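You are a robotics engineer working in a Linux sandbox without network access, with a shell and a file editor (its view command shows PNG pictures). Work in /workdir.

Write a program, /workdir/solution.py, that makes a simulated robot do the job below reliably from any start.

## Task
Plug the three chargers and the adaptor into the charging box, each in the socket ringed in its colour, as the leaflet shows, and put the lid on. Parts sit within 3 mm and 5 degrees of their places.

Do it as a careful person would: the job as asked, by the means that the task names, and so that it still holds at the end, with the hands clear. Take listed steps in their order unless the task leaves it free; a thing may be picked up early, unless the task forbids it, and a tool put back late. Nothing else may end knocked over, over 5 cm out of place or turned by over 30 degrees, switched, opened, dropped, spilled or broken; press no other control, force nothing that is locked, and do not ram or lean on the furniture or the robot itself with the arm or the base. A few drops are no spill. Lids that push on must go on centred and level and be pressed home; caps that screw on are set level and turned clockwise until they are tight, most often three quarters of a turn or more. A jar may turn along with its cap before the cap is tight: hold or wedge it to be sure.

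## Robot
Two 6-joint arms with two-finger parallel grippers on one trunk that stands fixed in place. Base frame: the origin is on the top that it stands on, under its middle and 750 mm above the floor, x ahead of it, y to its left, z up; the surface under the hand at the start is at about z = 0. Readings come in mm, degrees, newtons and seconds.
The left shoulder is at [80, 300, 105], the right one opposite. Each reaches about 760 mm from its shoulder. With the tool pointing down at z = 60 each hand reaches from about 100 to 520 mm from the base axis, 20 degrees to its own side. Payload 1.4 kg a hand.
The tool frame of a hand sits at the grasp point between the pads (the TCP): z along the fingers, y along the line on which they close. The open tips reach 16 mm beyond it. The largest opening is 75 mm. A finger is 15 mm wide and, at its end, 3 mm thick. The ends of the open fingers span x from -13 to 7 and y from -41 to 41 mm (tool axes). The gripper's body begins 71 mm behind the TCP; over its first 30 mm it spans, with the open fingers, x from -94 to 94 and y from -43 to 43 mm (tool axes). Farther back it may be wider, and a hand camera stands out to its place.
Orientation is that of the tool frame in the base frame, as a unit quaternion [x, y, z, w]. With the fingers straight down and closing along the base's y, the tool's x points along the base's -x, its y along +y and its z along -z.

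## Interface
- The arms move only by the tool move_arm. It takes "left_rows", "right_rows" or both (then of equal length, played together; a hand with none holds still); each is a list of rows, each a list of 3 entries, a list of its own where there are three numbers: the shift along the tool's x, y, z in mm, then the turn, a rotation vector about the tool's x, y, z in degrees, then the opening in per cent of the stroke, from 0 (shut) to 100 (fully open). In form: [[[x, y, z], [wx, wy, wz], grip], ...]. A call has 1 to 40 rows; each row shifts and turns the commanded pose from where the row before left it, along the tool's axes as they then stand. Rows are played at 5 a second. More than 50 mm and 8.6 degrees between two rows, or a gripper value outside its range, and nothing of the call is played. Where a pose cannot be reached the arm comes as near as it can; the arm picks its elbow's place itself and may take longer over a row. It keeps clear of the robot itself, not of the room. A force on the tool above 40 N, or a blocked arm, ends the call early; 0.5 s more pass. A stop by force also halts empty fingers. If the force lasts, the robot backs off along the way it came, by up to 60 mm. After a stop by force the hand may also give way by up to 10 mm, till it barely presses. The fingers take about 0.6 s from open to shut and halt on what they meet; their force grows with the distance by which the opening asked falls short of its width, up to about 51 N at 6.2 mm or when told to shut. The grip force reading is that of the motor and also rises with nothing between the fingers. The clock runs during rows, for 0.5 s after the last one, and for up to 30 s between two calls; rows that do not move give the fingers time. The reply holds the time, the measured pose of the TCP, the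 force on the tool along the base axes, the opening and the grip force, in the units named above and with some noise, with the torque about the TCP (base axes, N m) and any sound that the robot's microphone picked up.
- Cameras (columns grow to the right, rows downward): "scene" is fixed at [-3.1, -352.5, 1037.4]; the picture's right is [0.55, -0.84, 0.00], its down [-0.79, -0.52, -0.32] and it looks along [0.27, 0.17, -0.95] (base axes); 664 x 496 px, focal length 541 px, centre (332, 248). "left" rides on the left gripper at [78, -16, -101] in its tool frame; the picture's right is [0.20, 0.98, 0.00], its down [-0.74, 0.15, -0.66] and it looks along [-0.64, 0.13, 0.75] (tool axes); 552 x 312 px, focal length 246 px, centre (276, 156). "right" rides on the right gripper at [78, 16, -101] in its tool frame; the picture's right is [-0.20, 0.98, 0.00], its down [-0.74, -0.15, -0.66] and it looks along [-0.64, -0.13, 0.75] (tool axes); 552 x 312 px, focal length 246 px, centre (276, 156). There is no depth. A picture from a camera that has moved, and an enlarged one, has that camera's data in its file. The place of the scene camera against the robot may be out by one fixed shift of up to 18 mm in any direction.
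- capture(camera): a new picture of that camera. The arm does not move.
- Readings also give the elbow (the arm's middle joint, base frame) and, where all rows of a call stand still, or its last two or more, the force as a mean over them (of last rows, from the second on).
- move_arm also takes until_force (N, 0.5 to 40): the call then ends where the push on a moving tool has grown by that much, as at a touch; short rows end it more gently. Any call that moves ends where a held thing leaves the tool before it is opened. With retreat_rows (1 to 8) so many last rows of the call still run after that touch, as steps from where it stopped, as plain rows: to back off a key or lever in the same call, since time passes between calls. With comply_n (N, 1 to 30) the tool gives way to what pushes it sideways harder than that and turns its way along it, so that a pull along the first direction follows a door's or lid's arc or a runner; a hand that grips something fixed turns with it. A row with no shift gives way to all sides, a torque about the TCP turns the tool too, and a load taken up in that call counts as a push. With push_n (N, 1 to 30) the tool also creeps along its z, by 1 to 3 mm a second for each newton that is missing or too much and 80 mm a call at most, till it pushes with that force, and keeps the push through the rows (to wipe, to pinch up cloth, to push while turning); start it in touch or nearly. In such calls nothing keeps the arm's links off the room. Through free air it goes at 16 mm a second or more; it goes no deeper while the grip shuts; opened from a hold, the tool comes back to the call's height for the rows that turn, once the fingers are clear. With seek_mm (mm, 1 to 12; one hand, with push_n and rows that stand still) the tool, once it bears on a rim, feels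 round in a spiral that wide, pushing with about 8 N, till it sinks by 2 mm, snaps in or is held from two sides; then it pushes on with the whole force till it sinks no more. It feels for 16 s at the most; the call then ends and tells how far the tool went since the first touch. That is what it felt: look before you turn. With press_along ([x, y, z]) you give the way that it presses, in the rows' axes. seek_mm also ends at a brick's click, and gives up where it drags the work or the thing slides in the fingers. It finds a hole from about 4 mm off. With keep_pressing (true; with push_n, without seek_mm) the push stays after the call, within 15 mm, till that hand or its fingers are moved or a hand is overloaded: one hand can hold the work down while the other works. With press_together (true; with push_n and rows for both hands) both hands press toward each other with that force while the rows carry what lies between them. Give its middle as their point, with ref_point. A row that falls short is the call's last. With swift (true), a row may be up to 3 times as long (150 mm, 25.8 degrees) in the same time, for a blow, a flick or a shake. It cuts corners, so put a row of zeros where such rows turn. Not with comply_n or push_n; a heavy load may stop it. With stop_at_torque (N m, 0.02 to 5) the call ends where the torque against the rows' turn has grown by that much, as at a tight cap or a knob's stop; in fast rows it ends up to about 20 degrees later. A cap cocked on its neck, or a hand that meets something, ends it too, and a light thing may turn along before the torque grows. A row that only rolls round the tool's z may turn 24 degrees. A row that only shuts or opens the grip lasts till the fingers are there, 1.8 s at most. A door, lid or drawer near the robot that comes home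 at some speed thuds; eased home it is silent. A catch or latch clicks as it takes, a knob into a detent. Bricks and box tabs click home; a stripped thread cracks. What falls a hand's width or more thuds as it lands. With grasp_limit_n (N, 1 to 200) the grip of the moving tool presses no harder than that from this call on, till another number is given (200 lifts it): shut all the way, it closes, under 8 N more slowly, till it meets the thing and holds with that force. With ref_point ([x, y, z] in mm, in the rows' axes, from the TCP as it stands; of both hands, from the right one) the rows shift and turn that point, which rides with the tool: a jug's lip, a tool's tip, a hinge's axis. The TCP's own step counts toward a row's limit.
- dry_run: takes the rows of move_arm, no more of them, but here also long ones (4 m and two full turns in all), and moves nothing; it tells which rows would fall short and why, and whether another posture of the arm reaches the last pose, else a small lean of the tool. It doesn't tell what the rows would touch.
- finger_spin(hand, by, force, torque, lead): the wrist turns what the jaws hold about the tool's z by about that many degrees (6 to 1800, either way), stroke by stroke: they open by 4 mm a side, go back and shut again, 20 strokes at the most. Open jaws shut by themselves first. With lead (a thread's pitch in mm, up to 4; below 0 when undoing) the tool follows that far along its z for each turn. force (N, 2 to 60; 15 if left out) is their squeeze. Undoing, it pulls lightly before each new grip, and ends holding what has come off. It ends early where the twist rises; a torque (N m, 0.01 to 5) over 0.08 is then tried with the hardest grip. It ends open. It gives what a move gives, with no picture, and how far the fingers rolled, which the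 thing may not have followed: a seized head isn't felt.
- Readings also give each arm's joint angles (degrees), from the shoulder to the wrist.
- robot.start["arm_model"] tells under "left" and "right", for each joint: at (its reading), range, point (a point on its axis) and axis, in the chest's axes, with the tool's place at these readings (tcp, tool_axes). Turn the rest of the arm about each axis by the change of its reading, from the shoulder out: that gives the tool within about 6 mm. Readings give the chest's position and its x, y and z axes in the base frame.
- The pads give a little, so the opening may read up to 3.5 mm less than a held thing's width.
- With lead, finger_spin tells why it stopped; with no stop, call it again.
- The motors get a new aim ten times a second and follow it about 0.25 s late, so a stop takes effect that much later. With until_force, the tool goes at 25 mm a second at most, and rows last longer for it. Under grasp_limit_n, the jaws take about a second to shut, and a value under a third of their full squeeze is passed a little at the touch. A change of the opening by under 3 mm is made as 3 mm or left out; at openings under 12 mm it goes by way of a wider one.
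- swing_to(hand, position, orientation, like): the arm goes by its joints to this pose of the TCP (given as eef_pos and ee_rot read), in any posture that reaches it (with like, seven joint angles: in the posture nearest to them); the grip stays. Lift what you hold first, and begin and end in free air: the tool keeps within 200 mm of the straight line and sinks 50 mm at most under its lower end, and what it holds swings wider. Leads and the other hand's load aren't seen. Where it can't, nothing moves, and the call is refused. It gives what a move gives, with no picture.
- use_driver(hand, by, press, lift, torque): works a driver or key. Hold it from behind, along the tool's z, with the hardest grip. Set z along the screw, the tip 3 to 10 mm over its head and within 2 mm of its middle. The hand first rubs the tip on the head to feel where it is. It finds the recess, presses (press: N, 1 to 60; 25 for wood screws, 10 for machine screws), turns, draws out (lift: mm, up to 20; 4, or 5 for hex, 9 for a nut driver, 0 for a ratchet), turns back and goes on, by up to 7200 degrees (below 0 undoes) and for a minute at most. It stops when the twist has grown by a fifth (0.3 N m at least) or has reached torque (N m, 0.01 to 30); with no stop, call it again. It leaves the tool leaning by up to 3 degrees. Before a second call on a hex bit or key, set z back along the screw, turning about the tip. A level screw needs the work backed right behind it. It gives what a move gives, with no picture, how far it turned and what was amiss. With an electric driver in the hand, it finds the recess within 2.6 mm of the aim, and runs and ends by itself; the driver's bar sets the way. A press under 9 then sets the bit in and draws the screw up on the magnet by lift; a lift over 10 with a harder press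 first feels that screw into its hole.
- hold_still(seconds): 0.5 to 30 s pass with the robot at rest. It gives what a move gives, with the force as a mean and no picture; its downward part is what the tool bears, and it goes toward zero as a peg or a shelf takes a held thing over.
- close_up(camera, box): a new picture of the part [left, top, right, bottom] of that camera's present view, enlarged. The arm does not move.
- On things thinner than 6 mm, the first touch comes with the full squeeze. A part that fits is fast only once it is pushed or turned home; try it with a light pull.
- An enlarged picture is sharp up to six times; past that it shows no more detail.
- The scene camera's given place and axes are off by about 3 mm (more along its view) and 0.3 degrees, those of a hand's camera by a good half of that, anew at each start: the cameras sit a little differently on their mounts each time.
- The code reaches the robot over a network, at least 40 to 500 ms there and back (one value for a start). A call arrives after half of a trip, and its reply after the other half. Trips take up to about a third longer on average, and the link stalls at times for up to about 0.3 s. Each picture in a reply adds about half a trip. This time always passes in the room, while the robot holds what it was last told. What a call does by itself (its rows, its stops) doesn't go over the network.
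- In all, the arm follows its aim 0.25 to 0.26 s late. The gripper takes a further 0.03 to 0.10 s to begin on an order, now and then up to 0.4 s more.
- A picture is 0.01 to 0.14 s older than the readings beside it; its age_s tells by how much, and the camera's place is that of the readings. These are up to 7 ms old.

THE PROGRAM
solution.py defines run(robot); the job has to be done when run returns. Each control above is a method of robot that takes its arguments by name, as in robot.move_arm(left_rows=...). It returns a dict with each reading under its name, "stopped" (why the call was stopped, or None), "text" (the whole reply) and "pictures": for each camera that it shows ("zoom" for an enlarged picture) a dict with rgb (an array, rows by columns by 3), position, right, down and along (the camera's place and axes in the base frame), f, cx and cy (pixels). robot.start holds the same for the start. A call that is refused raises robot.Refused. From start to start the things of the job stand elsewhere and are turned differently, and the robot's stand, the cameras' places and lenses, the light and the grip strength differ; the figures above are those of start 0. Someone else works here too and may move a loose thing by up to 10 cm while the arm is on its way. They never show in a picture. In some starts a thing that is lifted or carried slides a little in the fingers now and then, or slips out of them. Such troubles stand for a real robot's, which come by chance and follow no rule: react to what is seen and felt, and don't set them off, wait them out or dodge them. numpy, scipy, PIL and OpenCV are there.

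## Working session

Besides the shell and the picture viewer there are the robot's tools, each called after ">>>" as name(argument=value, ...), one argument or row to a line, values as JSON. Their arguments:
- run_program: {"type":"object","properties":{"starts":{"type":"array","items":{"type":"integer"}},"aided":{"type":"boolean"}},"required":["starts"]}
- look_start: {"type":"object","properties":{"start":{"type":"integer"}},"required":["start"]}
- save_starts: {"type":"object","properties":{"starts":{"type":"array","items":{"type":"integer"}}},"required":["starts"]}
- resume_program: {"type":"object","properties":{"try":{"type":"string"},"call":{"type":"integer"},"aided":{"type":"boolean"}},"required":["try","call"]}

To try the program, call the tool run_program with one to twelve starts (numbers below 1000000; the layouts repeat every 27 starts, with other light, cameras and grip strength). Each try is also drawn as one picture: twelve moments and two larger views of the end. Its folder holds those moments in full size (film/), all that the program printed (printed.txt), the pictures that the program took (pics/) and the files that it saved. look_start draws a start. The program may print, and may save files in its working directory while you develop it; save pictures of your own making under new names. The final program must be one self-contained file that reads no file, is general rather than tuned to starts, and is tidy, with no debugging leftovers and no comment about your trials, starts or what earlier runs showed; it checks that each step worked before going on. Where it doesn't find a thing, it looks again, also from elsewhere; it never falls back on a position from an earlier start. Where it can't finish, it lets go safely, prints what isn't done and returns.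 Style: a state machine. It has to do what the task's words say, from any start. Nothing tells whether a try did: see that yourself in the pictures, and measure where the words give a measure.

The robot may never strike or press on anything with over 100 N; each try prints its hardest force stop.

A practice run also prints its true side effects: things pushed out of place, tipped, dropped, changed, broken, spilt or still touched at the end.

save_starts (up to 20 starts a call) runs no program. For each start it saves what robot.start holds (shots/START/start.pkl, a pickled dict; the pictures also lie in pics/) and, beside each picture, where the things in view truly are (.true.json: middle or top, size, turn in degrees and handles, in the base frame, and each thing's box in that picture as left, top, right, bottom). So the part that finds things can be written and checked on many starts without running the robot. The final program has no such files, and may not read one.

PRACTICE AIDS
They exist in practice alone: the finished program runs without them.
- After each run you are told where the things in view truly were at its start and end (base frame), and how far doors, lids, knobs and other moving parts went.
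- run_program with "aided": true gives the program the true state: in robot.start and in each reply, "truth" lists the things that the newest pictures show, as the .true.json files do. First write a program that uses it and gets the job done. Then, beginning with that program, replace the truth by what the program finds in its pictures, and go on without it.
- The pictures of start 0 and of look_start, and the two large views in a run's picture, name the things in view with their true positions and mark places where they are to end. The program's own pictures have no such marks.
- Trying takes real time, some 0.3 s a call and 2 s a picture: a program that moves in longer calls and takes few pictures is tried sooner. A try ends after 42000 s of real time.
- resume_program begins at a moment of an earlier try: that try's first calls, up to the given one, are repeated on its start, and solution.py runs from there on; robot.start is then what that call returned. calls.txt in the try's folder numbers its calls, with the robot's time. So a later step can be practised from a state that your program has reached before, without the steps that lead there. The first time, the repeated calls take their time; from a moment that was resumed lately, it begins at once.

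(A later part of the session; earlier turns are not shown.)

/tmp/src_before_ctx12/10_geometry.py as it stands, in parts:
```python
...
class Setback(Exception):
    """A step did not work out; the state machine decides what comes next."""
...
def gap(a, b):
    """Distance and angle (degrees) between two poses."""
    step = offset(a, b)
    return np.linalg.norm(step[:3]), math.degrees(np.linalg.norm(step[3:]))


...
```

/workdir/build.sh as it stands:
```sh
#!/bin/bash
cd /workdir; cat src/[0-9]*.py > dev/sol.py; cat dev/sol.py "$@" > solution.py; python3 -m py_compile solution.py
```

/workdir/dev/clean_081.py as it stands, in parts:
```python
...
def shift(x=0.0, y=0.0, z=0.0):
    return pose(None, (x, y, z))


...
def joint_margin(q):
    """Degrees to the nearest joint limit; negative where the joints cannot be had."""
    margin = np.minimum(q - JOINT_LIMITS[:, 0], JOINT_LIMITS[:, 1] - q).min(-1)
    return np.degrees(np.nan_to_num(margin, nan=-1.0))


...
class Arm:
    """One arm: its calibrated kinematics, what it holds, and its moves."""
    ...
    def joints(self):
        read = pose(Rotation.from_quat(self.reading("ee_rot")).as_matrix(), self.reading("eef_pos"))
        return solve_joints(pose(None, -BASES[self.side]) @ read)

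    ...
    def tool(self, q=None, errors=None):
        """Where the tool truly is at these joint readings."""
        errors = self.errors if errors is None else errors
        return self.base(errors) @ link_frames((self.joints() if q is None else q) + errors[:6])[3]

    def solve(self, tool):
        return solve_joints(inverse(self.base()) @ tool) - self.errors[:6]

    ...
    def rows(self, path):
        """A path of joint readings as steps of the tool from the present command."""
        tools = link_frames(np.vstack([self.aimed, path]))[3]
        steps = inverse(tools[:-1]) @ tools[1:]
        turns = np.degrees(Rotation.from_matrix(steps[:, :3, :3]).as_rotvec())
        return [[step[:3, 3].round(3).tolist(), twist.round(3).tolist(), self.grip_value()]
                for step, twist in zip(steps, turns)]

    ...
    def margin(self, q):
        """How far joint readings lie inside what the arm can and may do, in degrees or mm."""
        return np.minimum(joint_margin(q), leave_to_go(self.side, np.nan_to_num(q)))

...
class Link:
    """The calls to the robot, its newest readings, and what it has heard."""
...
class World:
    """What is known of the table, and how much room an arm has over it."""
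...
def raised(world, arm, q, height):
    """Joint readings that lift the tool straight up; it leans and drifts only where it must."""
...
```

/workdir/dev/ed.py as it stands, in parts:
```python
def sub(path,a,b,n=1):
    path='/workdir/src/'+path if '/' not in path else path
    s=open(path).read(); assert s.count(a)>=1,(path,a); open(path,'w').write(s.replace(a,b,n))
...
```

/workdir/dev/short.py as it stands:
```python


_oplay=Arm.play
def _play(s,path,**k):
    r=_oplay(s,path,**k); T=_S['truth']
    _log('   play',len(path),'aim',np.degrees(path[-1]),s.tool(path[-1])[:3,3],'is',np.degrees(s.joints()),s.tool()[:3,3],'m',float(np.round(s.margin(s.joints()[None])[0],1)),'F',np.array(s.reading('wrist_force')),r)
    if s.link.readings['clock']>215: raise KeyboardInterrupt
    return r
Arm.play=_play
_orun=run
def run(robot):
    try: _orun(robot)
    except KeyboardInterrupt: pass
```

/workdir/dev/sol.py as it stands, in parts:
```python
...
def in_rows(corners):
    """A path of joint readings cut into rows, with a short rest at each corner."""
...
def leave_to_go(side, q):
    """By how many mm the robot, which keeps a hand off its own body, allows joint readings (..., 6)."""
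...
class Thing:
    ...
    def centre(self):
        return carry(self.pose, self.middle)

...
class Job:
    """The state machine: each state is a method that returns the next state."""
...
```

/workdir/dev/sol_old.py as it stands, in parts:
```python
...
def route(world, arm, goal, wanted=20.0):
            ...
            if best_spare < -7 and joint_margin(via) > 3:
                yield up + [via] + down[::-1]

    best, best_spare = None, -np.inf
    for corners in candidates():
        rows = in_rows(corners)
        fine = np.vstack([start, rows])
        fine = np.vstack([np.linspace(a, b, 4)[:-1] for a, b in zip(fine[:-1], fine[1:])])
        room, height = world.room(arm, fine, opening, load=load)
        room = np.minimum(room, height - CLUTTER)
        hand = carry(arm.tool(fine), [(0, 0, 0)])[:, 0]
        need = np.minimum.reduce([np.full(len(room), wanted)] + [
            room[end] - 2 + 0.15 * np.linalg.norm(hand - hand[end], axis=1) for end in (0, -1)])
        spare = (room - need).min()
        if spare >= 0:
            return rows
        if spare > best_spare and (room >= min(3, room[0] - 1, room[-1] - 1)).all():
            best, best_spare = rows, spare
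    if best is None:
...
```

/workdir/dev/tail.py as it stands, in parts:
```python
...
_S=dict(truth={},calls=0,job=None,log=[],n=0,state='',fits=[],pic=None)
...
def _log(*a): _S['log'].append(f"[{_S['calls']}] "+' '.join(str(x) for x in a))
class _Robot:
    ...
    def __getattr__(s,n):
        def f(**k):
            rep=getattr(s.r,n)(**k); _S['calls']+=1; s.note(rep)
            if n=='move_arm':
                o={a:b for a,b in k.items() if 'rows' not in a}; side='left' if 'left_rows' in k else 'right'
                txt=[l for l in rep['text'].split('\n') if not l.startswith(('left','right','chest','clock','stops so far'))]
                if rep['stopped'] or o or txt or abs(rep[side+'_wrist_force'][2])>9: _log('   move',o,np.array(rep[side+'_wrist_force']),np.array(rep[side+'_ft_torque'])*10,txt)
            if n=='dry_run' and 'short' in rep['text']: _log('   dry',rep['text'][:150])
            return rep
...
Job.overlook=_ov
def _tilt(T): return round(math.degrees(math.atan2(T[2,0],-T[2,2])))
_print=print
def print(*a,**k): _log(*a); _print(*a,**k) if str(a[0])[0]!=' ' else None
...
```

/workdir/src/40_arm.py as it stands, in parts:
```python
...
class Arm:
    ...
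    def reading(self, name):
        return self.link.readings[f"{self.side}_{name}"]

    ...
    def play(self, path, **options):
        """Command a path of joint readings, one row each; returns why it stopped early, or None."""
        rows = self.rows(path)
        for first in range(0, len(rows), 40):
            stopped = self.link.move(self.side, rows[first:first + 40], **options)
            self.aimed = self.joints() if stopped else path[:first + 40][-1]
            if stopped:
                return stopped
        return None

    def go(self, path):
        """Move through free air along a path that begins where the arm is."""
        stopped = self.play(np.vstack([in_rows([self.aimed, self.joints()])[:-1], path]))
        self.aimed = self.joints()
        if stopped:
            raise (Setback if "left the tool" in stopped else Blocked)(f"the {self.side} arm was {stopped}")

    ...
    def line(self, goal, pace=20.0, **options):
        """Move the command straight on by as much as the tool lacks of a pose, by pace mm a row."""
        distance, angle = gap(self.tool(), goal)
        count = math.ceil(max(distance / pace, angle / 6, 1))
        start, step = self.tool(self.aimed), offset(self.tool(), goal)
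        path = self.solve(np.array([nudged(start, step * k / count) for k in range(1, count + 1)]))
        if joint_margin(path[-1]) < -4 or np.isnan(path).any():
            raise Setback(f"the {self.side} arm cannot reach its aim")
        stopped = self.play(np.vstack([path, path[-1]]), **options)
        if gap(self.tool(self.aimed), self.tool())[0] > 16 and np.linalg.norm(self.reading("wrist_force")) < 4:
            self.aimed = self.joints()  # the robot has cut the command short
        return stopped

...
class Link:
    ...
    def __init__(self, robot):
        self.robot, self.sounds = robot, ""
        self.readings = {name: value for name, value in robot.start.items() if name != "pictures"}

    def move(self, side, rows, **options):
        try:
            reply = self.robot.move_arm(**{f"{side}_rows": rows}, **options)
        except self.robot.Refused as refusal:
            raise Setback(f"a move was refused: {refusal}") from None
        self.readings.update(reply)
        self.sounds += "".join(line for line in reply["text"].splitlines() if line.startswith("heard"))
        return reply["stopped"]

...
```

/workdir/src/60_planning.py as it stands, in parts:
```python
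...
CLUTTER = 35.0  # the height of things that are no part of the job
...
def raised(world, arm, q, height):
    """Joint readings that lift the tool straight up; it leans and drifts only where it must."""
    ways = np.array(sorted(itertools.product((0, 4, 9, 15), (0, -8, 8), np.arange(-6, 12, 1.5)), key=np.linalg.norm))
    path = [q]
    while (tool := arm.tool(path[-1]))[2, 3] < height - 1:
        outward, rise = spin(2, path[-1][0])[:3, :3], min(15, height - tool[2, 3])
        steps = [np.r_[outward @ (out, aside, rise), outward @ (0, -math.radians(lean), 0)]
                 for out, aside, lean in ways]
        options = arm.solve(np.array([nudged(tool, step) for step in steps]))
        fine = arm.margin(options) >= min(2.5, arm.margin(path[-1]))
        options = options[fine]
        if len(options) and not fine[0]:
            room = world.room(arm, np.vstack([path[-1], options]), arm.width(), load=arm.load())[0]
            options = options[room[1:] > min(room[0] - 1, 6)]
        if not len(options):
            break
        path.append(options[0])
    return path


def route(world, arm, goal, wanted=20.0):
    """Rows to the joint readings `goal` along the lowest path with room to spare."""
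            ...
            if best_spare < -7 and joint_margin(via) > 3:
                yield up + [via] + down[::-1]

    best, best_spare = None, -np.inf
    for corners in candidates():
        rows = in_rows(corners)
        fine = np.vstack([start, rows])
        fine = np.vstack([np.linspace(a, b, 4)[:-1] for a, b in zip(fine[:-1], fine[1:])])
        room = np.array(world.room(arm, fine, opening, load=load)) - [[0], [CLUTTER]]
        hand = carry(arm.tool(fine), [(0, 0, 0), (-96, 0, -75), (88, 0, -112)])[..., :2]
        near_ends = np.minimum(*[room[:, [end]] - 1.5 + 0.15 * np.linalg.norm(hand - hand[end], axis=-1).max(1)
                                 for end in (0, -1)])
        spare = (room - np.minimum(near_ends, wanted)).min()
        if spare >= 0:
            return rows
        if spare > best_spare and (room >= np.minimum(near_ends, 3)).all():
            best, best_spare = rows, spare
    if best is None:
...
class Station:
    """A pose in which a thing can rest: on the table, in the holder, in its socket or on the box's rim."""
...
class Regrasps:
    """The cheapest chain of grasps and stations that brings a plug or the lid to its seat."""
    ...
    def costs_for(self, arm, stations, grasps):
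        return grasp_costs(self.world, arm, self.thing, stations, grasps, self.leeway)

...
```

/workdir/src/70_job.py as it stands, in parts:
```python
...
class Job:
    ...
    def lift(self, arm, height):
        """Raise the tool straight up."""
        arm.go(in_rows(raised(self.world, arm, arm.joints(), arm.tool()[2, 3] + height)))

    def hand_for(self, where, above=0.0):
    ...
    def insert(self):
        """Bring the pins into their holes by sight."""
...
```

```bash
cd /workdir; grep -n "==\|SETBACK" runs/082_start457/log.txt | head -30; sed -n '/== take/,$p' runs/082_start457/log.txt | cut -c1-230 | head -70
```

```text
1:[0] == begin  t=0 real=0
13:[11] == survey  t=0 real=17
16:[14] == choose  t=15 real=20
17:[14] == inspect  t=15 real=24
41:[31] == choose  t=58 real=52
42:[32] == take blue left w34 tilt 0 q[-82.  45. -24.  68.  -2.   6.] t=58 real=67
59:[45] == bring  t=85 real=77
61:[46] == bring  t=85 real=83
62:[47] == set_down table [380.  83.  13.] tilt 0 q[-37.  31.  -1.  59.  -2.  54.] t=85 real=88
72:[54] == choose  t=106 real=101
73:[54] == inspect  t=106 real=102
77:[58] == choose  t=116 real=109
78:[59] == take blue left w34 tilt 33 q[ -11.   19.   30.   32.  -34. -103.] t=116 real=111
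91:[68] == bring  t=127 real=117
92:[69] == set_down holder [ 335. -195.   27.] tilt -58 q[-54.  33.   7.  -5. -29.  20.] t=127 real=120
111:[83] == choose  t=153 real=142
112:[83] == inspect  t=153 real=143
137:[102] == choose  t=206 real=176
138:[103] == take blue right w34 tilt -13 q[ 21.   6.  23.  57.  12. -71.] t=206 real=178
[32] == take blue left w34 tilt 0 q[-82.  45. -24.  68.  -2.   6.] t=58 real=67
[33]    play 3 aim [-64.6  27.5 -17.4  76.1 -22.5 -93.6] [ 145.6 -112.2  139.6] is [-64.6  27.5 -17.3  75.9 -22.3 -93.6] [ 146.  -112.5  139.2] m 12.1 F [-1.5  1.5 -0.1] None
[34]    play 21 aim [-81.7  44.2 -31.2  75.2  -2.3   5.6] [ 122.9 -111.1   54.5] is [-81.4  44.8 -31.3  74.9  -2.4   5.4] [ 124.1 -111.6   51. ] m 13.1 F [ 0.7 -2.8  1.6] None
[35]   fit blue m0.61 sh0.83 st0.84 li0.75 ha0.04 pin31/0.60 moved [-0.7 -2.8  2.6] [ 0.  -0.   0.6] err [-2.2 -3.5  1. ]
[36]    play 2 aim [-81.8  45.1 -31.6  74.8  -2.2   4.9] [ 122.  -113.9   50.1] is [-81.6  44.9 -31.5  75.2  -2.4   5.4] [ 123.1 -111.6   50.9] m 12.8 F [-0.5  1.7 -0.1] None
[37]    play 2 aim [-82.   45.2 -31.8  74.4  -2.1   4.5] [ 121.  -116.2   49.3] is [-82.   44.9 -31.4  74.3  -1.9   4.9] [ 121.5 -115.2   50. ] m 13.7 F [ 0.9 -1.4  0.1] None
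[38]    play 2 aim [-81.8  45.3 -32.   74.8  -2.4   4.4] [ 121.5 -114.9   49.5] is [-81.9  44.8 -31.2  74.1  -2.    4.7] [ 121.7 -115.1   50. ] m 13.9 F [ 0.7  0.3 -1.6] None
[39]    play 2 aim [-81.6  45.6 -32.4  75.5  -2.6   4.7] [ 121.8 -113.7   49.6] is [-81.9  45.3 -32.6  75.6  -2.2   4.9] [ 121.6 -114.3   52.5] m 12.4 F [-0.2  3.6 -1.4] None
[39]    settle 4 [ 0.4  0.3 -2.4] [-0.1  0.   0.1]
[40]    move {'until_force': 14} [0.2 0.2 1.1] [0.3 0.1 0.1] []
[40]    play 7 aim [-81.5  45.8 -26.1  68.9  -2.7   4.6] [ 122.3 -113.4   20.4] is [-81.9  45.2 -26.9  69.6  -2.2   4.9] [ 121.8 -114.6   27.5] m 2.6 F [0.2 0.2 1.1] None
[41]   fit blue m0.62 sh0.74 st0.85 li0.79 ha0.04 pin24/0.59 moved [0.2 0.1 0. ] [ 0.1  0.  -0.4] err [-2.  -3.4  1. ]
[42]    play 2 aim [-81.5  46.1 -25.4  68.1  -2.7   5.1] [ 122.8 -112.6   14.8] is [-81.8  45.2 -25.4  68.2  -2.2   4.9] [ 122.3 -113.9   21.3] m -0.3 F [ 0.1 -1.   0.8] None
[42]    settle 1 [0.  0.1 0.6] [ 0.3  0.1 -0.4]
[43]    play 3 aim [-81.5  46.1 -25.4  68.1  -2.7   5.1] [ 122.8 -112.6   14.8] is [-81.8  45.4 -25.7  68.5  -2.3   5.2] [ 122.3 -113.8   21.2] m -0.4 F [-0.7  1.4  1.1] None
[44]    play 5 aim [-81.7  45.  -33.   76.1  -2.3   5.2] [ 122.3 -113.8   56.2] is [-81.9  45.3 -32.1  75.4  -2.    5.5] [ 122.3 -112.7   50.8] m 12.6 F [ 0.   0.8 -0.9] None
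[45]   held blue m0.68 sh0.79 st0.87 li0.84 ha0.00 pin22/0.64 moved [-0.3  0.2  0.4] [-0.   0.2  0. ] err [-1.4 -1.9  1.8] true [124.0, -120.0, 42.0] 90
[45] == bring  t=85 real=77
[46]    dry left hand would fall short: row 3, 4, 5, 6 (row 3: the arm would meet the robot's body; short by 43.0 mm and 14.0 degrees; another posture of the arm 
[46] == bring  t=85 real=83
[47] == set_down table [380.  83.  13.] tilt 0 q[-37.  31.  -1.  59.  -2.  54.] t=85 real=88
[48]    play 26 aim [-37.   29.4  -6.1  65.4  -2.2  54.5] [380.3  99.7  53. ] is [-36.9  29.   -6.9  66.   -2.4  54.4] [381.7  98.6  58.5] m 22.0 F [ 1.3 -1.   0.4] None
[49]   held blue m0.59 sh0.68 st0.81 li0.83 ha0.00 pin22/0.62 moved [-0.3  0.4  0.5] [ 0.1  0.5 -0.5] err [-0.5 -1.5  0.7] true [382.0, 91.0, 51.0] 91
[50]    play 2 aim [-37.1  29.7  -3.6  62.2  -2.   53.8] [380.1  99.5  39.9] is [-37.1  29.3  -3.4  62.   -2.2  54.3] [380.3  98.9  41.5] m 26.0 F [0.9 0.5 1.2] None
[50]    settle 1 [-0.2  0.7 -1.6] [0.4 0.2 0.5]
[51]    move {'until_force': 8} [ 0.9 -0.3  3.2] [ 0.5  1.2 -0.1] []
[51]    play 12 aim [-37.1  31.6  -0.1  57.3  -1.8  53.4] [380.  100.2  13.2] is [-37.2  30.6  -0.4  57.8  -2.1  53.8] [380.2  98.7  20.1] m 30.2 F [ 0.9 -0.3  3.2] None
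[52]    play 4 aim [-37.2  30.6  -0.4  57.8  -2.1  53.8] [380.2  98.7  20.1] is [-37.2  30.6  -0.5  58.   -2.1  54. ] [380.   98.7  20.5] m 30.0 F [0.6 0.4 1.3] None
[53]    play 3 aim [-37.2  30.6  -0.4  57.8  -2.1  53.8] [380.2  98.7  20.1] is [-37.2  30.5  -0.3  57.8  -2.1  53.9] [379.9  98.9  20.3] m 30.2 F [ 1.5 -0.5  0.4] None
[54]    play 5 aim [-37.1  28.4  -7.6  67.2  -2.1  54. ] [379.9  98.9  65.3] is [-37.1  29.1  -6.7  66.5  -2.1  54.2] [378.5 100.4  57.4] m 21.5 F [ 0.2 -0.2 -0.6] None
[54] == choose  t=106 real=101
[54] == inspect  t=106 real=102
[55]    play 3 aim [-37.1  29.1  -6.7  66.5  -2.1  54.2] [378.5 100.4  57.4] is [-37.1  28.8  -6.7  66.5  -2.2  54.2] [378.8 100.1  59.3] m 21.5 F [ 1.3 -0.8 -1.1] None
[56]    play 34 aim [ -8.6  12.4  20.8  50.7 -31.6 -98.6] [380.4 126.7  83.8] is [ -8.8  11.3  19.9  51.5 -31.6 -98.2] [381.6 125.2  93.9] m 19.8 F [ 0.1 -0.2  0.9] None
[58]   identify blue m0.93 sh1.00 st0.93 li0.84 ha0.06 pin48/0.84 moved [-0.1  0.1  0.5] [-0.1 -0.7 -2. ] err [ 0.8  0.3 -1.3]
[58] == choose  t=116 real=109
[59] == take blue left w34 tilt 33 q[ -11.   19.   30.   32.  -34. -103.] t=116 real=111
[60]    play 3 aim [ -8.8  11.3  19.9  51.5 -31.6 -98.2] [381.6 125.2  93.9] is [ -8.8  11.5  20.1  51.5 -31.7 -98.2] [380.8 125.5  92.2] m 19.8 F [0.6 0.  0.5] None
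[61]    play 5 aim [ -11.4   15.1   26.6   39.   -33.6 -102.7] [381.6 106.1  52.5] is [ -11.1   15.4   26.2   39.2  -33.8 -102.6] [383.7 107.4  53.2] m 15.4 F [0.2 0.4 1.6] None
[62]   fit blue m0.76 sh1.00 st0.92 li0.80 ha0.06 pin48/0.80 moved [-1.4 -1.6 -0. ] [-0.1  0.4 -0.4] err [-0.6 -1.3 -1.3]
[63]    play 3 aim [ -11.6   16.2   27.1   37.9  -33.9 -102.5] [380.4 104.5  45.4] is [ -11.7   15.9   27.6   37.4  -33.9 -103. ] [379.5 104.4  44.9] m 15.0 F [-0.5  1.2  0.9] None
[63]    settle 1 [0.9 0.1 0.6] [ 0.1 -0.  -0.3]
[64]    move {'until_force': 14} [ 0.1  0.1 -0.1] [0.1 0.3 0.2] []
[64]    play 6 aim [ -11.6   19.2   29.    33.2  -33.8 -102.1] [381.2 104.6  22.7] is [ -11.8   18.9   29.7   32.5  -33.8 -102.9] [380.1 103.9  21.9] m 15.1 F [ 0.1  0.1 -0.1] None
[65]   fit blue m0.74 sh0.97 st0.91 li0.79 ha0.06 pin48/0.81 moved [0.  0.  0.7] [-0.  -0.1 -0.1] err [-0.5 -1.2 -0.6]
[65]    settle 0 [ 0.3  0.7 -0.6] [-0.1 -0.2 -0.3]
[66]    play 3 aim [ -11.6   19.2   29.    33.2  -33.8 -102.1] [381.2 104.6  22.7] is [ -11.8   19.    29.7   32.5  -34.  -102.9] [379.6 103.6  21.4] m 15.1 F [-0.4  0.1  1.4] None
[67]    play 5 aim [ -11.7   15.    25.9   40.4  -34.  -102.8] [379.6 103.6  56.4] is [ -12.1   15.8   27.4   39.2  -34.2 -103.3] [373.8 102.8  46. ] m 14.7 F [ 0.4 -0.1 -0.6] None
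[68]   held blue m0.71 sh0.92 st0.88 li0.80 ha0.00 pin48/0.82 moved [ 0.1 -0.1  0.5] [-0.1 -0.5 -0.2] err [-0.2 -1.4  0.1] true [374.0, 92.0, 37.0] 90
[68] == bring  t=127 real=117
[69] == set_down holder [ 335. -195.   27.] tilt -58 q[-54.  33.   7.  -5. -29.  20.] t=127 real=120
[70]    play 21 aim [ -44.7   58.7  -59.3   80.9  -30.9 -105.5] [ 356.5 -161.   109.4] is [ -44.6   58.5  -61.1   81.7  -30.6 -105.5] [ 358.2 -161.1  119.3] m 4.9 F [-2.4  2.7 -1. ] None
[71]   fit holder m0.57 sh0.65 st0.83 li0.79 moved [0.6 0.2 2.5] [-0.4 -0.2  0.1] err [-0.5 -1.5  2. ]
[72]    play 30 aim [-53.8  30.    3.2   1.1 -28.9  19.5] [ 334.8 -184.8   81.8] is [-53.5  29.7   3.1   1.8 -29.   19.1] [ 335.3 -182.7   83.1] m 43.0 F [-0.1  0.8  0.2] None
[73]   held blue m0.63 sh0.96 st0.81 li0.77 ha0.00 pin48/0.75 moved [-0.5  0.2 -0. ] [-0.   0.4 -0.5] err [-2.5 -5.2  4.2] true [338.0, -187.0, 67.0] 1
[74]   fit holder m0.47 sh0.26 st0.91 li0.85 moved [-1.6 -3.2  2.1] [ 0.3  0.  -0.1] err [-2.1 -4.7  4.1]
[75]    play 2 aim [-54.3  30.9   3.2   0.4 -28.1  19.9] [ 333.3 -188.1   74.9] is [-54.2  31.    3.    1.1 -28.4  19.9] [ 332.8 -187.1   73.6] m 43.6 F [-0.2  0.3  0.7] None
[76]    play 2 aim [-54.5  30.7   3.5  -0.2 -27.7  20. ] [ 333.9 -189.1   76.1] is [-54.4  30.9   3.4  -0.2 -27.9  19.9] [ 333.5 -189.2   74.7] m 44.1 F [ 0.2 -0.5  0.5] None
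[77]    play 2 aim [-54.3  30.7   3.3   0.4 -27.9  20. ] [ 333.7 -187.9   76.3] is [-54.3  30.9   3.4  -0.  -28.2  20.1] [ 333.6 -188.2   74. ] m 43.8 F [-0.4  0.7  0.6] None
[77]    settle 3 [-0.3  0.1  0.9] [0.2 0.1 0.2]
[78]    move {'until_force': 6} [ 0.4  0.7 -0.3] [ 0.3 -0.1 -0.3] []
[78]    play 5 aim [-54.4  31.3   4.2  -1.  -27.7  19.8] [ 333.4 -187.8   68.2] is [-54.4  31.2   3.6  -0.5 -27.9  20.1] [ 333.8 -188.9   71.4] m 44.1 F [ 0.4  0.7 -0.3] None
[79]    move {'until_force': 6} [0.2 0.2 1.1] [0.4 0.  0. ] []
[79]    play 7 aim [-54.4  32.3   5.7  -3.4 -27.8  19.6] [ 332.9 -187.    54.7] is [-54.4  32.2   5.4  -2.8 -27.9  20.1] [ 332.6 -187.2   56.4] m 44.1 F [0.2 0.2 1.1] None
[80]    move {'until_force': 8} [-0.2  0.5  2.6] [1.8 0.7 0.3] []
[80]    play 6 aim [-54.3  33.5   6.7  -5.8 -28.   19.4] [ 333.6 -187.9   44.1] is [-54.4  33.1   5.8  -4.8 -27.9  19.9] [ 334.2 -189.5   50.8] m 44.1 F [-0.2  0.5  2.6] None
[81]    play 4 aim [-54.4  33.1   5.8  -4.8 -27.9  19.9] [ 334.2 -189.5   50.8] is [-54.4  33.1   5.8  -4.7 -28.1  20. ] [ 334.2 -189.7   51.2] m 43.9 F [-1.4  2.9  1. ] None
[82]    play 3 aim [-54.4  33.1   5.8  -4.8 -27.9  19.9] [ 334.2 -189.5   50.8] is [-54.4  33.1   5.8  -4.8 -27.9  20.1] [ 334.3 -189.7   51.3] m 44.1 F [ 0.   1.3 -0.5] None
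[83]    play 5 aim [-54.4  29.6   0.4   4.1 -28.   20.1] [ 334.3 -189.7   96.3] is [-54.3  30.9   0.6   3.5 -28.   20.2] [ 334.8 -190.2   84.3] m 44.0 F [ 0.1  0.7 -1.4] None
[83] == choose  t=153 real=142
```

```bash
cd /workdir; diff <(cut -d' ' -f1,2,4 runs/081_start457/calls.txt | head -100) <(cut -d' ' -f1,2,4 runs/082_start457/calls.txt | head -100) | head -20; cat src/30_kinematics.py
```

```text
5,27c5,27
< 5 3.4 close_up
< 6 3.9 close_up
< 7 5.0 close_up
< 8 5.8 close_up
< 9 6.5 close_up
< 10 7.2 close_up
< 11 8.0 close_up
< 12 11.8 move_arm
< 13 14.1 move_arm
< 14 14.2 capture
< 15 22.6 move_arm
< 16 22.7 capture
< 17 31.5 move_arm
< 18 31.5 capture
< 19 37.2 move_arm
< 20 37.3 capture
< 21 46.5 move_arm
< 22 47.4 move_arm
< 23 47.5 capture
# ---------------------------------------------------------------- an arm's shape

BASES = {"left": np.array([60.0, 300.0, 0.0]), "right": np.array([60.0, -300.0, 0.0])}
SHOULDER, UPPER_ARM, FOREARM, WRIST = (20.0, 105.0), 264.0, (245.0, 60.0), 74.0
FLANGE = turn("y", 90) @ shift(44.0, 0, 166.3)
JOINT_LIMITS = np.radians([[-140, 140], [-80, 110], [-66, 85], [-88, 88], [-72, 72], [-118, 118]])
STIFFNESS = np.array([80, 80, 80, 10, 10, 10]) * 1e3  # of the joints, N mm a radian
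STROKE = 75.0
FINGER_BACK = ([-75, -56, -50, -32, 16], [-96, -96, -75, -48, -6])  # tool z, x of the slanted edge
FINGER_THICKNESS = ([-75, -52, -12, 16], [21, 21, 7, 3])
FINGER_FRONT, FINGER_TIP = 7.0, 16.0


def camera_mount(side):
    s = 1 if side == "right" else -1
    axes = [[-0.203 * s, 0.9792, 0], [-0.7385, -0.153 * s, -0.6567], [-0.643, -0.1333 * s, 0.7542]]
    return pose(Rotation.from_matrix(np.array(axes).T).as_matrix(), (77.8, 16.05 * s, -101.35))


def link_frames(q):
    """Frames of upper arm, forearm, wrist and tool over the arm's base, for joints (..., 6)."""
    q = np.moveaxis(np.asarray(q, float), -1, 0)
    upper = spin(2, q[0]) @ shift(SHOULDER[0], 0, SHOULDER[1]) @ spin(1, q[1])
    fore = upper @ shift(z=UPPER_ARM) @ spin(1, q[2])
    wrist = fore @ shift(FOREARM[0], 0, FOREARM[1]) @ spin(1, q[3])
    return upper, fore, wrist, wrist @ shift(WRIST) @ spin(2, q[4]) @ spin(0, q[5]) @ FLANGE


def solve_joints(tool):
    """Joints for tool poses (..., 4, 4) over the arm's base; NaN beyond its length."""
    hub = tool @ inverse(FLANGE)
    yaw = np.arctan2(hub[..., 1, 3], hub[..., 0, 3])
    hub = spin(2, -yaw) @ hub
    pitch = np.arctan2(-hub[..., 2, 0], hub[..., 0, 0])
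    out = hub[..., 0, 3] - SHOULDER[0] - WRIST * np.cos(pitch)
    up = hub[..., 2, 3] - SHOULDER[1] + WRIST * np.sin(pitch)
    span = np.hypot(out, up)
    cosine = (UPPER_ARM ** 2 + span ** 2 - math.hypot(*FOREARM) ** 2) / (2 * UPPER_ARM * span)
    lean = np.arctan2(out, up) - np.arccos(np.where(np.abs(cosine) <= 1, cosine, np.nan))
    slope = np.arctan2(UPPER_ARM * np.cos(lean) - up, out - UPPER_ARM * np.sin(lean))
    slope = slope + math.atan2(FOREARM[1], FOREARM[0])
    return np.stack([yaw, lean, slope - lean, pitch - slope,
                     np.arcsin(np.clip(hub[..., 1, 0], -1, 1)),
                     np.arctan2(-hub[..., 1, 2], hub[..., 1, 1])], -1)


def joint_margin(q):
    """Degrees to the nearest joint limit; negative where the joints cannot be had."""
    margin = np.minimum(q - JOINT_LIMITS[:, 0], JOINT_LIMITS[:, 1] - q).min(-1)
    return np.degrees(np.nan_to_num(margin, nan=-1.0))


def push_lead(q, point):
    """How far joints (..., 6) must be led for each newton that a point of the tool bears straight down.

    The joints are springs of unlike stiffness: a command that merely lies deeper would tip the tool.
    """
    nearby = np.asarray(q)[..., None, :] + 1e-4 * np.vstack([np.zeros(6), np.eye(6)])
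    heights = link_frames(nearby)[3][..., 2, :] @ np.r_[point, 1]
    return (heights[..., :1] - heights[..., 1:]) / 1e-4 / STIFFNESS


def in_rows(corners):
    """A path of joint readings cut into rows, with a short rest at each corner."""
    rows = []
    for a, b in zip(corners[:-1], corners[1:]):
        tools = link_frames(np.linspace(a, b, 9))[3]
        distance, angle = np.max([gap(s, t) for s, t in zip(tools[:-1], tools[1:])], 0) * 8
        count = math.ceil(max(distance / 35, angle / 7.5, 1e-6))
        rows += list(np.linspace(a, b, count + 1)[1:]) + [b] * (count > 1)
    return np.array(rows + [corners[-1]])


def hand_balls(side, opening):
    """Balls (x, y, z, radius) that fill the hand, swollen by the doubt about its turn."""
    balls = []
    for z in (14, 9, 3, -4, -12, -21, -31, -42, -54, -64):
        radius = np.interp(z, *FINGER_THICKNESS) / 2
        low, high = np.interp(z, *FINGER_BACK) + radius, FINGER_FRONT - radius
        for x in np.linspace(low, high, int((high - low) / (3 + radius)) + 2):
            balls += [(x, s * (opening / 2 + radius), z, radius) for s in (-1, 1)]
    balls += [(x, y, -80, 17) for x in np.linspace(-82, -7, 4) for y in (-30, -10, 10, 30)]
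    balls += [(-44, 0, -110, 31), (-44, 0, -140, 31), (-44, 0, -170, 36), (-86, 0, -104, 16)]
    lens = np.array([88, 18 if side == "right" else -18, -112])
    balls += [(*((1 - t) * np.array([-15, 0, -126]) + t * lens), 7) for t in np.linspace(0.15, 0.8, 6)]
    balls = np.array(balls + [(*lens, 17)], float)
    balls[:, 3] += 0.025 * np.linalg.norm(balls[:, :3], axis=1)
    return balls


LINK_BALLS = (np.array([(0, 0, UPPER_ARM, 50)] + [(0, 0, z, 42) for z in (220, 175, 130, 85, 40)]),
              np.array([(x, 0, FOREARM[1], 38) for x in np.linspace(45, FOREARM[0], 6)]),
              np.array([(40, 0, 20, 42), (68, 0, 44, 44)]))
SHOULDER_BALLS = 3  # so many of the upper arm's balls lie at its own shoulder


def leave_to_go(side, q):
    """By how many mm the robot, which keeps a hand off its own body, allows joint readings (..., 6)."""
    balls = [(x, s * y, z, radius) for s in (-1, 1)
             for x, y, z, radius in ((-8, 34, -19, 47), (-4, 51, -64, 43), (-55, 29, -63, 64))]
    balls = np.array(balls + [(83, 18 if side == "right" else -18, -118, 44)], float)
    upper, _, _, tool = link_frames(q)
    centres = carry(tool, balls[:, :3]) + BASES[side]
    body = [Block(base - (11, 79, 100), base + (11, 79, 54)) for base in BASES.values()] + [Post(np.eye(4), 10, 900)]
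    distances = [block.distance(centres) for block in body]
    distances.append(Post(np.eye(4), 18.5, UPPER_ARM).distance(carry(inverse(upper) @ tool, balls[:, :3])))
    return (np.min(distances, 0) - balls[:, 3]).min(-1)


def finger_outlines(opening, margin=1.5):
    """Corner points of convex pieces that cover the fingers and the palm in a picture."""
    pieces = []
    for s in (-1, 1):
        for levels in ((FINGER_TIP + margin, -12), (-12, -32, -52, -75)):
            pieces.append(np.array([
                (x, s * (opening / 2 + y), z) for z in levels
                for x in (FINGER_FRONT + margin, np.interp(z, *FINGER_BACK) - margin)
                for y in (-margin, np.interp(z, *FINGER_THICKNESS) + margin)]))
    return pieces + [Block((-96, -60, -75), (FINGER_FRONT, 60, -62)).corners()]
```

```bash
cd /workdir; cat > solution.py <<'EOF'
def run(robot):
    t=robot.start.get('text','')
    print('\n'.join(l for l in t.split('\n') if not l.startswith(('left','chest')))[:1500]); print(robot.start.get('stopped'))
EOF
```

```text
(no output)
```

>>> resume_program(
  try="081_start457",
  call=75,
  aided=true,
)

```text
start 457: the program ran to its end; ended at 161 s after 0 calls; force stops 0; side effects: cb blue is still touched; picture: runs/083_start457/film.png
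truly, at the start (base frame, mm): blue charger middle [125.0, -120.0, 13.0], turned -175.0 degrees; black charger middle [294.0, -309.0, 17.0], turned 51.0 degrees; pink charger middle [316.0, 162.0, 14.0], turned 10.0 degrees; grey adaptor middle [356.0, -1.0, 20.0], turned 56.0 degrees; charging box lid middle [255.0, 279.0, 18.0], turned -1.0 degrees; charging box cord middle [493.0, -198.0, 21.0]; battery cover middle [300.0, 400.0, 8.0], turned -105.0 degrees; charger holder middle [261.0, -197.0, 14.0], turned -87.0 degrees; camera body middle [287.0, 484.0, 18.0], turned -78.0 degrees; leaflet middle [542.0, 90.0, 133.0], turned -89.0 degrees; camera battery middle [180.0, 410.0, 14.0], turned -15.0 degrees; charging box middle [220.0, 30.0, 41.0], turned -90.0 degrees; leaflet middle [509.0, 640.0, 133.0], turned -90.0 degrees
truly, at the end (base frame, mm): blue charger middle [123.0, -121.0, 16.0], turned -175.0 degrees; black charger middle [294.0, -309.0, 17.0], turned 51.0 degrees; pink charger middle [316.0, 162.0, 14.0], turned 10.0 degrees; grey adaptor middle [356.0, -1.0, 20.0], turned 56.0 degrees; charging box lid middle [255.0, 279.0, 18.0], turned -1.0 degrees; charger holder middle [261.0, -197.0, 14.0], turned -87.0 degrees; charging box middle [220.0, 30.0, 41.0], turned -90.0 degrees; camera battery middle [180.0, 410.0, 14.0], turned -15.0 degrees; camera body middle [287.0, 484.0, 18.0], turned -78.0 degrees; battery cover middle [300.0, 400.0, 8.0], turned -105.0 degrees; leaflet middle [509.0, 640.0, 133.0], turned -90.0 degrees; wrist cuff middle [185.0, 790.0, 44.0], turned -82.0 degrees; charging box cord middle [493.0, -198.0, 21.0]
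clock: 161.4
right_eef_pos: [122.0, -112.6, 32.0]
right_ee_rot: [0.712, -0.669, -0.165, -0.134]
right_wrist_force: [-0.4, 0.8, -1.2]
right_ft_torque: [0.0, -0.05, 0.03]
right_width: 33.3
right_finger_force: 50.0
right_joint angles: [66.4, -26.0, 0.0, 146.3, 38.3, 77.5, -24.8]
right_elbow: [22.0, -387.9, 342.1]
right hand out of reach, approached as far as the arm can: row 2 (row 2: the arm would meet the robot's body; short by 13.0 mm and 0.0 degrees)
right joints allow a turn about the tool's z of: [0.0, -100.0]
None
```

>>> resume_program(
  try="081_start457",
  call=77,
  aided=true,
)

```text
start 457: the program ran to its end; ended at 166 s after 0 calls; force stops 0; side effects: cb blue is still touched; picture: runs/084_start457/film.png
truly, at the start (base frame, mm): blue charger middle [125.0, -120.0, 13.0], turned -175.0 degrees; black charger middle [294.0, -309.0, 17.0], turned 51.0 degrees; pink charger middle [316.0, 162.0, 14.0], turned 10.0 degrees; grey adaptor middle [356.0, -1.0, 20.0], turned 56.0 degrees; charging box lid middle [255.0, 279.0, 18.0], turned -1.0 degrees; charging box cord middle [493.0, -198.0, 21.0]; battery cover middle [300.0, 400.0, 8.0], turned -105.0 degrees; charger holder middle [261.0, -197.0, 14.0], turned -87.0 degrees; camera body middle [287.0, 484.0, 18.0], turned -78.0 degrees; leaflet middle [542.0, 90.0, 133.0], turned -89.0 degrees; camera battery middle [180.0, 410.0, 14.0], turned -15.0 degrees; charging box middle [220.0, 30.0, 41.0], turned -90.0 degrees; leaflet middle [509.0, 640.0, 133.0], turned -90.0 degrees
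truly, at the end (base frame, mm): blue charger middle [379.0, -362.0, 36.0], turned 179.0 degrees; black charger middle [385.0, -447.0, 17.0], turned 102.0 degrees; pink charger middle [316.0, 162.0, 14.0], turned 10.0 degrees; grey adaptor middle [356.0, -1.0, 20.0], turned 56.0 degrees; charging box lid middle [255.0, 279.0, 18.0], turned -1.0 degrees; charger holder middle [397.0, -393.0, 14.0], turned -78.0 degrees; camera battery middle [180.0, 410.0, 14.0], turned -15.0 degrees; steel thumb nut middle [175.0, 500.0, 8.0], turned 90.0 degrees; charging box cord middle [498.0, -199.0, 21.0]; camera body middle [287.0, 484.0, 18.0], turned -78.0 degrees; battery cover middle [300.0, 400.0, 8.0], turned -105.0 degrees; leaflet middle [509.0, 640.0, 133.0], turned -90.0 degrees; charging box middle [222.0, 29.0, 41.0], turned -88.0 degrees; camera bracket middle [306.0, 838.0, 9.0], turned -96.0 degrees
clock: 165.8
right_eef_pos: [376.8, -359.7, 47.5]
right_ee_rot: [-0.684, 0.697, 0.157, 0.146]
right_wrist_force: [-2.4, 2.2, 0.0]
right_ft_torque: [-0.02, -0.04, 0.02]
right_width: 33.3
right_finger_force: 50.0
right_joint angles: [-15.6, 17.3, 0.0, 101.8, 68.6, 66.4, -106.2]
right_elbow: [155.0, -326.9, 357.1]
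right joints allow a turn about the tool's z of: [230.0, -10.0]
None
```

```bash
cd /workdir; grep -h "out of reach, approached" runs/*/log.txt | sed 's/.*approached as far as the arm can: //' | cut -c1-110 | sort | uniq -c | sort -rn | head -40; grep -l "out of reach, approached" runs/*/log.txt | wc -l; ls runs/*/log.txt | wc -l
```

```text
0
178
```

```bash
cd /workdir; grep -H "out of reach, approached" runs/0[4-8]*/log.txt | cut -c1-60,100-260 | awk -F: '{c[$1]++; if (c[$1]<=2) print}' | head -40; cat src/10_geometry.py | sed -n 1,80p
```

```text
"""Plug three chargers and an adaptor into the charging box and put the lid on.

A lying plug cannot be pushed into a socket with the grasp that lifts it, so it
is stood in the slot of the charger holder and taken again from above.  The
joint readings are too coarse for the pin holes: every grasp and insertion is
aimed by fitting the things' edges in the hand camera's pictures.

Lengths are in mm, poses are 4 x 4 matrices in the base frame.
"""
import collections
import itertools
import math
import re

import cv2
import numpy as np
from scipy import ndimage
from scipy.optimize import least_squares
from scipy.spatial import ConvexHull
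from scipy.spatial.transform import Rotation


class Setback(Exception):
    """A step did not work out; the state machine decides what comes next."""


class Blocked(Setback):
    """An arm has met something where the way was thought to be free."""


# ---------------------------------------------------------------- geometry

def pose(rotation=None, position=(0, 0, 0)):
    out = np.eye(4)
    if rotation is not None:
        out[:3, :3] = rotation
    out[:3, 3] = position
    return out


def shift(x=0.0, y=0.0, z=0.0):
    return pose(None, (x, y, z))


def spin(axis, radians):
    """Turns about coordinate axis 0, 1 or 2, for one angle or an array of them."""
    radians = np.asarray(radians, float)
    out = np.tile(np.eye(4), radians.shape + (1, 1))
    i, j = (axis + 1) % 3, (axis + 2) % 3
    out[..., i, i] = out[..., j, j] = np.cos(radians)
    out[..., j, i] = np.sin(radians)
    out[..., i, j] = -np.sin(radians)
    return out


def turn(axis, degrees):
    return spin("xyz".index(axis), np.radians(degrees))


def inverse(a):
    return np.linalg.inv(a)


def carry(a, points):
    """Points (n, 3) moved by one pose or by a stack of poses."""
    moved = np.asarray(points, float) @ np.swapaxes(a[..., :3, :3], -1, -2)
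    return moved + (a[:3, 3] if a.ndim == 2 else a[..., None, :3, 3])


def unit(v):
    v = np.asarray(v, float)
    return v / np.maximum(np.linalg.norm(v, axis=-1, keepdims=True), 1e-9)


def nudged(a, step):
    """The pose shifted by step[:3] and turned about its origin by step[3:]."""
    return pose(cv2.Rodrigues(np.asarray(step[3:], float))[0] @ a[:3, :3], a[:3, 3] + step[:3])


def offset(a, b):
```

```bash
cd /workdir; ./build.sh; cp solution.py dev/sol_now.py; cmp solution.py dev/clean_081.py; cat > dev/probe457.py <<'EOF'


def run(robot):
    np.set_printoptions(precision=1,suppress=True,linewidth=200)
    link=Link(robot); arm=Arm(link,'right'); arm.opening=0
    T=arm.tool(); print('q',np.degrees(arm.joints()),T[:3,3],'margin',arm.margin(arm.joints()[None]))
    def txt(r): return ' | '.join(l for l in r['text'].split('\n') if 'reach' in l or 'short' in l or l.startswith('clock'))[:330]
    for name,d in (('up',(0,0,1)),('+x',(1,0,0)),('+y',(0,1,0)),('-y',(0,-1,0))):
        q=arm.solve(np.array([shift(*(np.array(d)*k))@T for k in range(5,61,5)]))
        print(name,'model',arm.margin(q),'joint',joint_margin(q)); print('   ',txt(robot.dry_run(right_rows=arm.rows(q))))
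    path=raised(World({'right':arm}),arm,arm.joints(),T[2,3]+35); print('raised',arm.tool(np.array(path))[:,:3,3])
    for d,ks in (((0,0,1),(10,20,30,20,10,0,0,0,0,0)),((0,-1,0.3),(10,20,30,40,30,20,10,0,0,0,0,0))):
        q=arm.solve(np.array([shift(*(np.array(d)*k))@T for k in ks]))
        r=robot.move_arm(right_rows=arm.rows(q)); link.readings.update(r); arm.aimed=arm.joints(); print(d,txt(r),r['stopped'],arm.tool()[:3,3])
EOF
./build.sh dev/probe457.py
```

```text
(no output)
```

>>> resume_program(
  try="081_start457",
  call=58,
  aided=true,
)

```text
start 457: the program ran to its end; ended at 139 s after 6 calls; force stops 0; side effects: cb blue is still touched; picture: runs/085_start457/film.png
truly, at the start (base frame, mm): blue charger middle [125.0, -120.0, 13.0], turned -175.0 degrees; black charger middle [294.0, -309.0, 17.0], turned 51.0 degrees; pink charger middle [316.0, 162.0, 14.0], turned 10.0 degrees; grey adaptor middle [356.0, -1.0, 20.0], turned 56.0 degrees; charging box lid middle [255.0, 279.0, 18.0], turned -1.0 degrees; charging box cord middle [493.0, -198.0, 21.0]; battery cover middle [300.0, 400.0, 8.0], turned -105.0 degrees; charger holder middle [261.0, -197.0, 14.0], turned -87.0 degrees; camera body middle [287.0, 484.0, 18.0], turned -78.0 degrees; leaflet middle [542.0, 90.0, 133.0], turned -89.0 degrees; camera battery middle [180.0, 410.0, 14.0], turned -15.0 degrees; charging box middle [220.0, 30.0, 41.0], turned -90.0 degrees; leaflet middle [509.0, 640.0, 133.0], turned -90.0 degrees
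truly, at the end (base frame, mm): blue charger middle [124.0, -120.0, 29.0], turned -175.0 degrees; black charger middle [294.0, -309.0, 17.0], turned 51.0 degrees; pink charger middle [316.0, 162.0, 14.0], turned 10.0 degrees; grey adaptor middle [356.0, -1.0, 20.0], turned 56.0 degrees; charging box lid middle [255.0, 279.0, 18.0], turned -1.0 degrees; charger holder middle [261.0, -197.0, 14.0], turned -87.0 degrees; charging box middle [220.0, 30.0, 41.0], turned -90.0 degrees; camera battery middle [180.0, 410.0, 14.0], turned -15.0 degrees; camera body middle [287.0, 484.0, 18.0], turned -78.0 degrees; battery cover middle [300.0, 400.0, 8.0], turned -105.0 degrees; leaflet middle [509.0, 640.0, 133.0], turned -90.0 degrees; wrist cuff middle [185.0, 790.0, 44.0], turned -82.0 degrees; charging box cord middle [493.0, -198.0, 21.0]
q [ 66.7 -26.   57.1  36.8  12.3 -25. ] [ 122.5 -111.    29. ] margin [5.7]
up model [ 4.8  4.5  4.6  5.3  6.4  7.9  9.9 12.1 14.3 16.6 18.9 21.2] joint [28.8 29.8 30.8 31.8 32.8 33.9 34.9 36.  37.  38.1 37.1 36. ]
    every row is in reach
+x model [ 8.9 12.4 15.9 19.6 23.4 27.3 31.1 31.6 32.2 32.8 33.4 34. ] joint [28.3 28.7 29.1 29.6 30.  30.5 31.1 31.6 32.2 32.8 33.4 34. ]
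    every row is in reach
+y model [ 9.  12.5 16.2 20.  21.5 22.4 23.6 25.2 27.1 27.7 25.8 24.2] joint [28.5 29.2 29.9 30.6 31.4 32.1 32.9 33.7 34.5 35.3 36.2 37.1]
    every row is in reach
-y model [  2.5  -0.5  -3.4  -5.9  -8.3 -10.4 -12.1 -13.6 -14.6 -15.2 -15.4 -15. ] joint [27.2 26.6 26.  25.5 24.9 24.4 23.9 23.5 23.  22.6 22.3 21.9]
    right hand would fall short: row 1, 2, 3, 4, 5, 6, 7, 8, 9, 10, 11, 12 (row 1: the arm would meet the robot's body; short by 4.0 mm and 0.0 degrees; no clear posture reaches the last pose from here; it does with the tool turned by [-11.0, 9.0, 5.0] degrees about the base axes)
raised [[ 122.5 -111.    29. ]
 [ 122.5 -111.    44. ]
 [ 122.5 -111.    59. ]
 [ 122.5 -111.    64. ]]
(0, 0, 1) clock: 137.8 | right hand out of reach, approached as far as the arm can: row 5 (row 5: the arm would meet the robot's body; short by 8.0 mm and 0.0 degrees) None [ 122.8 -112.    45.5]
(0, -1, 0.3) clock: 138.5 | right hand out of reach, approached as far as the arm can: row 1 (row 1: the arm would meet the robot's body; short by 16.0 mm and 0.0 degrees) None [ 122.7 -112.    45.4]
```

```bash
cd /workdir; cat dev/ed.py
grep -n "\.go(\|raised(" src/*.py
```

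```text
def sub(path,a,b,n=1):
    path='/workdir/src/'+path if '/' not in path else path
    s=open(path).read(); assert s.count(a)>=1,(path,a); open(path,'w').write(s.replace(a,b,n))
def between(path,a,b,new):
    path='/workdir/src/'+path if '/' not in path else path
    s=open(path).read(); i=s.index(a); j=s.index(b,i+1); open(path,'w').write(s[:i]+new+s[j:])
src/60_planning.py:111:def raised(world, arm, q, height):
src/60_planning.py:140:        climbs = [np.array(raised(world, arm, q, 240)) for q in (start, goal)]
src/70_job.py:33:        arm.go(route(self.world, arm, q))
src/70_job.py:65:        arm.go(in_rows(raised(self.world, arm, arm.joints(), arm.tool()[2, 3] + height)))
src/70_job.py:343:            self.travel(self.arm, raised(self.world, self.arm, self.arm.solve(tool), tool[2, 3] + 20)[-1])
```

```bash
cd /workdir; python3 - <<'EOF'
import sys; sys.path.insert(0,'dev')
from ed import *
sub('40_arm.py','''            if stopped:
                return stopped
        return None
''','''            if stopped or self.link.fell_short:
                return stopped
        return None
''')
sub('40_arm.py','''        if gap(self.tool(self.aimed), self.tool())[0] > 16 and np.linalg.norm(self.reading("wrist_force")) < 4:
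            self.aimed = self.joints()  # the robot has cut the command short
''','''        behind = gap(self.tool(self.aimed), self.tool())[0] > 16 and np.linalg.norm(self.reading("wrist_force")) < 4
        if behind or self.link.fell_short:
            self.aimed = self.joints()  # the robot has cut the command short
''')
sub('40_arm.py','''        self.robot, self.sounds = robot, ""
''','''        self.robot, self.sounds = robot, ""
        self.fell_short = False  # whether the last move ended early, at a row that the robot would not go to
''')
sub('40_arm.py','''        self.readings.update(reply)
''','''        self.readings.update(reply)
        self.fell_short = "out of reach" in reply["text"]
''')
sub('60_planning.py','''def raised(world, arm, q, height):
    """Joint readings that lift the tool straight up; it leans and drifts only where it must."""
''','''def raised(world, arm, q, height, gain=0.0):
    """Joint readings that lift the tool straight up; it leans and drifts only to keep or gain margin."""
''')
sub('60_planning.py','''min(2.5, arm.margin(path[-1]))''','''min(2.5 + 4 * gain, arm.margin(path[-1]) + gain)''')
sub('60_planning.py','''        room = np.array(world.room(arm, fine, opening, load=load)) - [[0], [CLUTTER]]
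''','''        room, height = world.room(arm, fine, opening, load=load)
        room = np.array([room, height - CLUTTER, leave_to_go(arm.side, fine)])
''')
sub('70_job.py','''        arm.go(route(self.world, arm, q))
''','''        arm.go(route(self.world, arm, q))
        distance, angle = gap(arm.tool(), arm.tool(q))
        if distance > 25 or angle > 10:
            raise Setback(f"the {arm.side} arm has not arrived")
''')
sub('70_job.py','''        """Raise the tool straight up."""
        arm.go(in_rows(raised(self.world, arm, arm.joints(), arm.tool()[2, 3] + height)))
''','''        """Raise the tool straight up or, if the robot will not have that, away from its body."""
        height += arm.tool()[2, 3]
        for gain in (0.0, 2.5):
            arm.go(in_rows(raised(self.world, arm, arm.joints(), height, gain)))
            if not self.link.fell_short:
                break
''')
sub('/workdir/dev/tail.py','''                if rep['stopped'] or o or txt''','''                cut=[l for l in rep['text'].split('\\n') if 'out of reach' in l]
                if cut: _log('   CUT',_S['state'],len(k[side+'_rows']),'rows:',cut[0].split('can: ')[-1][:150])
                if rep['stopped'] or o or txt''')
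sub('/workdir/dev/tail.py','''n=state.__name__; x=\'\'''','''n=_S['state']=state.__name__; x=\'\'''')
sub('/workdir/dev/tail.py','''def _tilt(T)''','''_ogo=Arm.go
def _go(s,path):
    _ogo(s,path); d,a=gap(s.tool(),s.tool(path[-1]))
    if d>12 or a>3: _log('   GOGAP',round(float(d),1),round(float(a),1),'cut' if s.link.fell_short else '')
Arm.go=_go
def _tilt(T)''')
EOF
cat > dev/force_right.py <<'EOF'


_ofg=Regrasps.first_grasp
def _fg(s,favourite=None,bias=0.0):
    job=_S['job']
    if s.thing.name!='blue' or s.thing.centre()[0]>160 or not job.arms['left'].sightings: return _ofg(s,favourite,bias)
    return _ofg(s,job.arms['right'],np.inf) if False else _right_only(s)
def _right_only(s):
    here=[Station('table',s.thing.pose)]
    total=s.onward+np.hstack([s.costs_for(arm,here,s.grasps)[0]+(np.inf if arm.side=='left' else 0) for arm in s.arms])
    best=int(total.argmin())
    return total[best],s.arms[best//len(s.grasps)],s.grasps[best%len(s.grasps)]
Regrasps.first_grasp=_fg
EOF
sed -i 's/>215/>260/' dev/short.py; ./build.sh dev/tail.py dev/force_right.py dev/short.py; cat build.sh; tail -30 solution.py | head -5; python3 -c "import ast;ast.parse(open('solution.py').read())"; grep -n "^def gap" -A6 src/10_geometry.py
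```

```text
#!/bin/bash
cd /workdir; cat src/[0-9]*.py > dev/sol.py; cat dev/sol.py "$@" > solution.py; python3 -m py_compile solution.py
                _log('!! SETBACK',setback); _print('setback',n,setback,end='; '); state=job.recover(setback)
    except Exception: _log(_tb.format_exc()); _print(_tb.format_exc()[-300:])
    finally:
        open('log.txt','w').write('\n'.join(_S['log'])+'\n'); _pk.dump(_S['fits'],open('fits.pkl','wb'))

85:def gap(a, b):
86-    """Distance and angle (degrees) between two poses."""
87-    step = offset(a, b)
88-    return np.linalg.norm(step[:3]), math.degrees(np.linalg.norm(step[3:]))
89-
90-
91-def heading(a):
```

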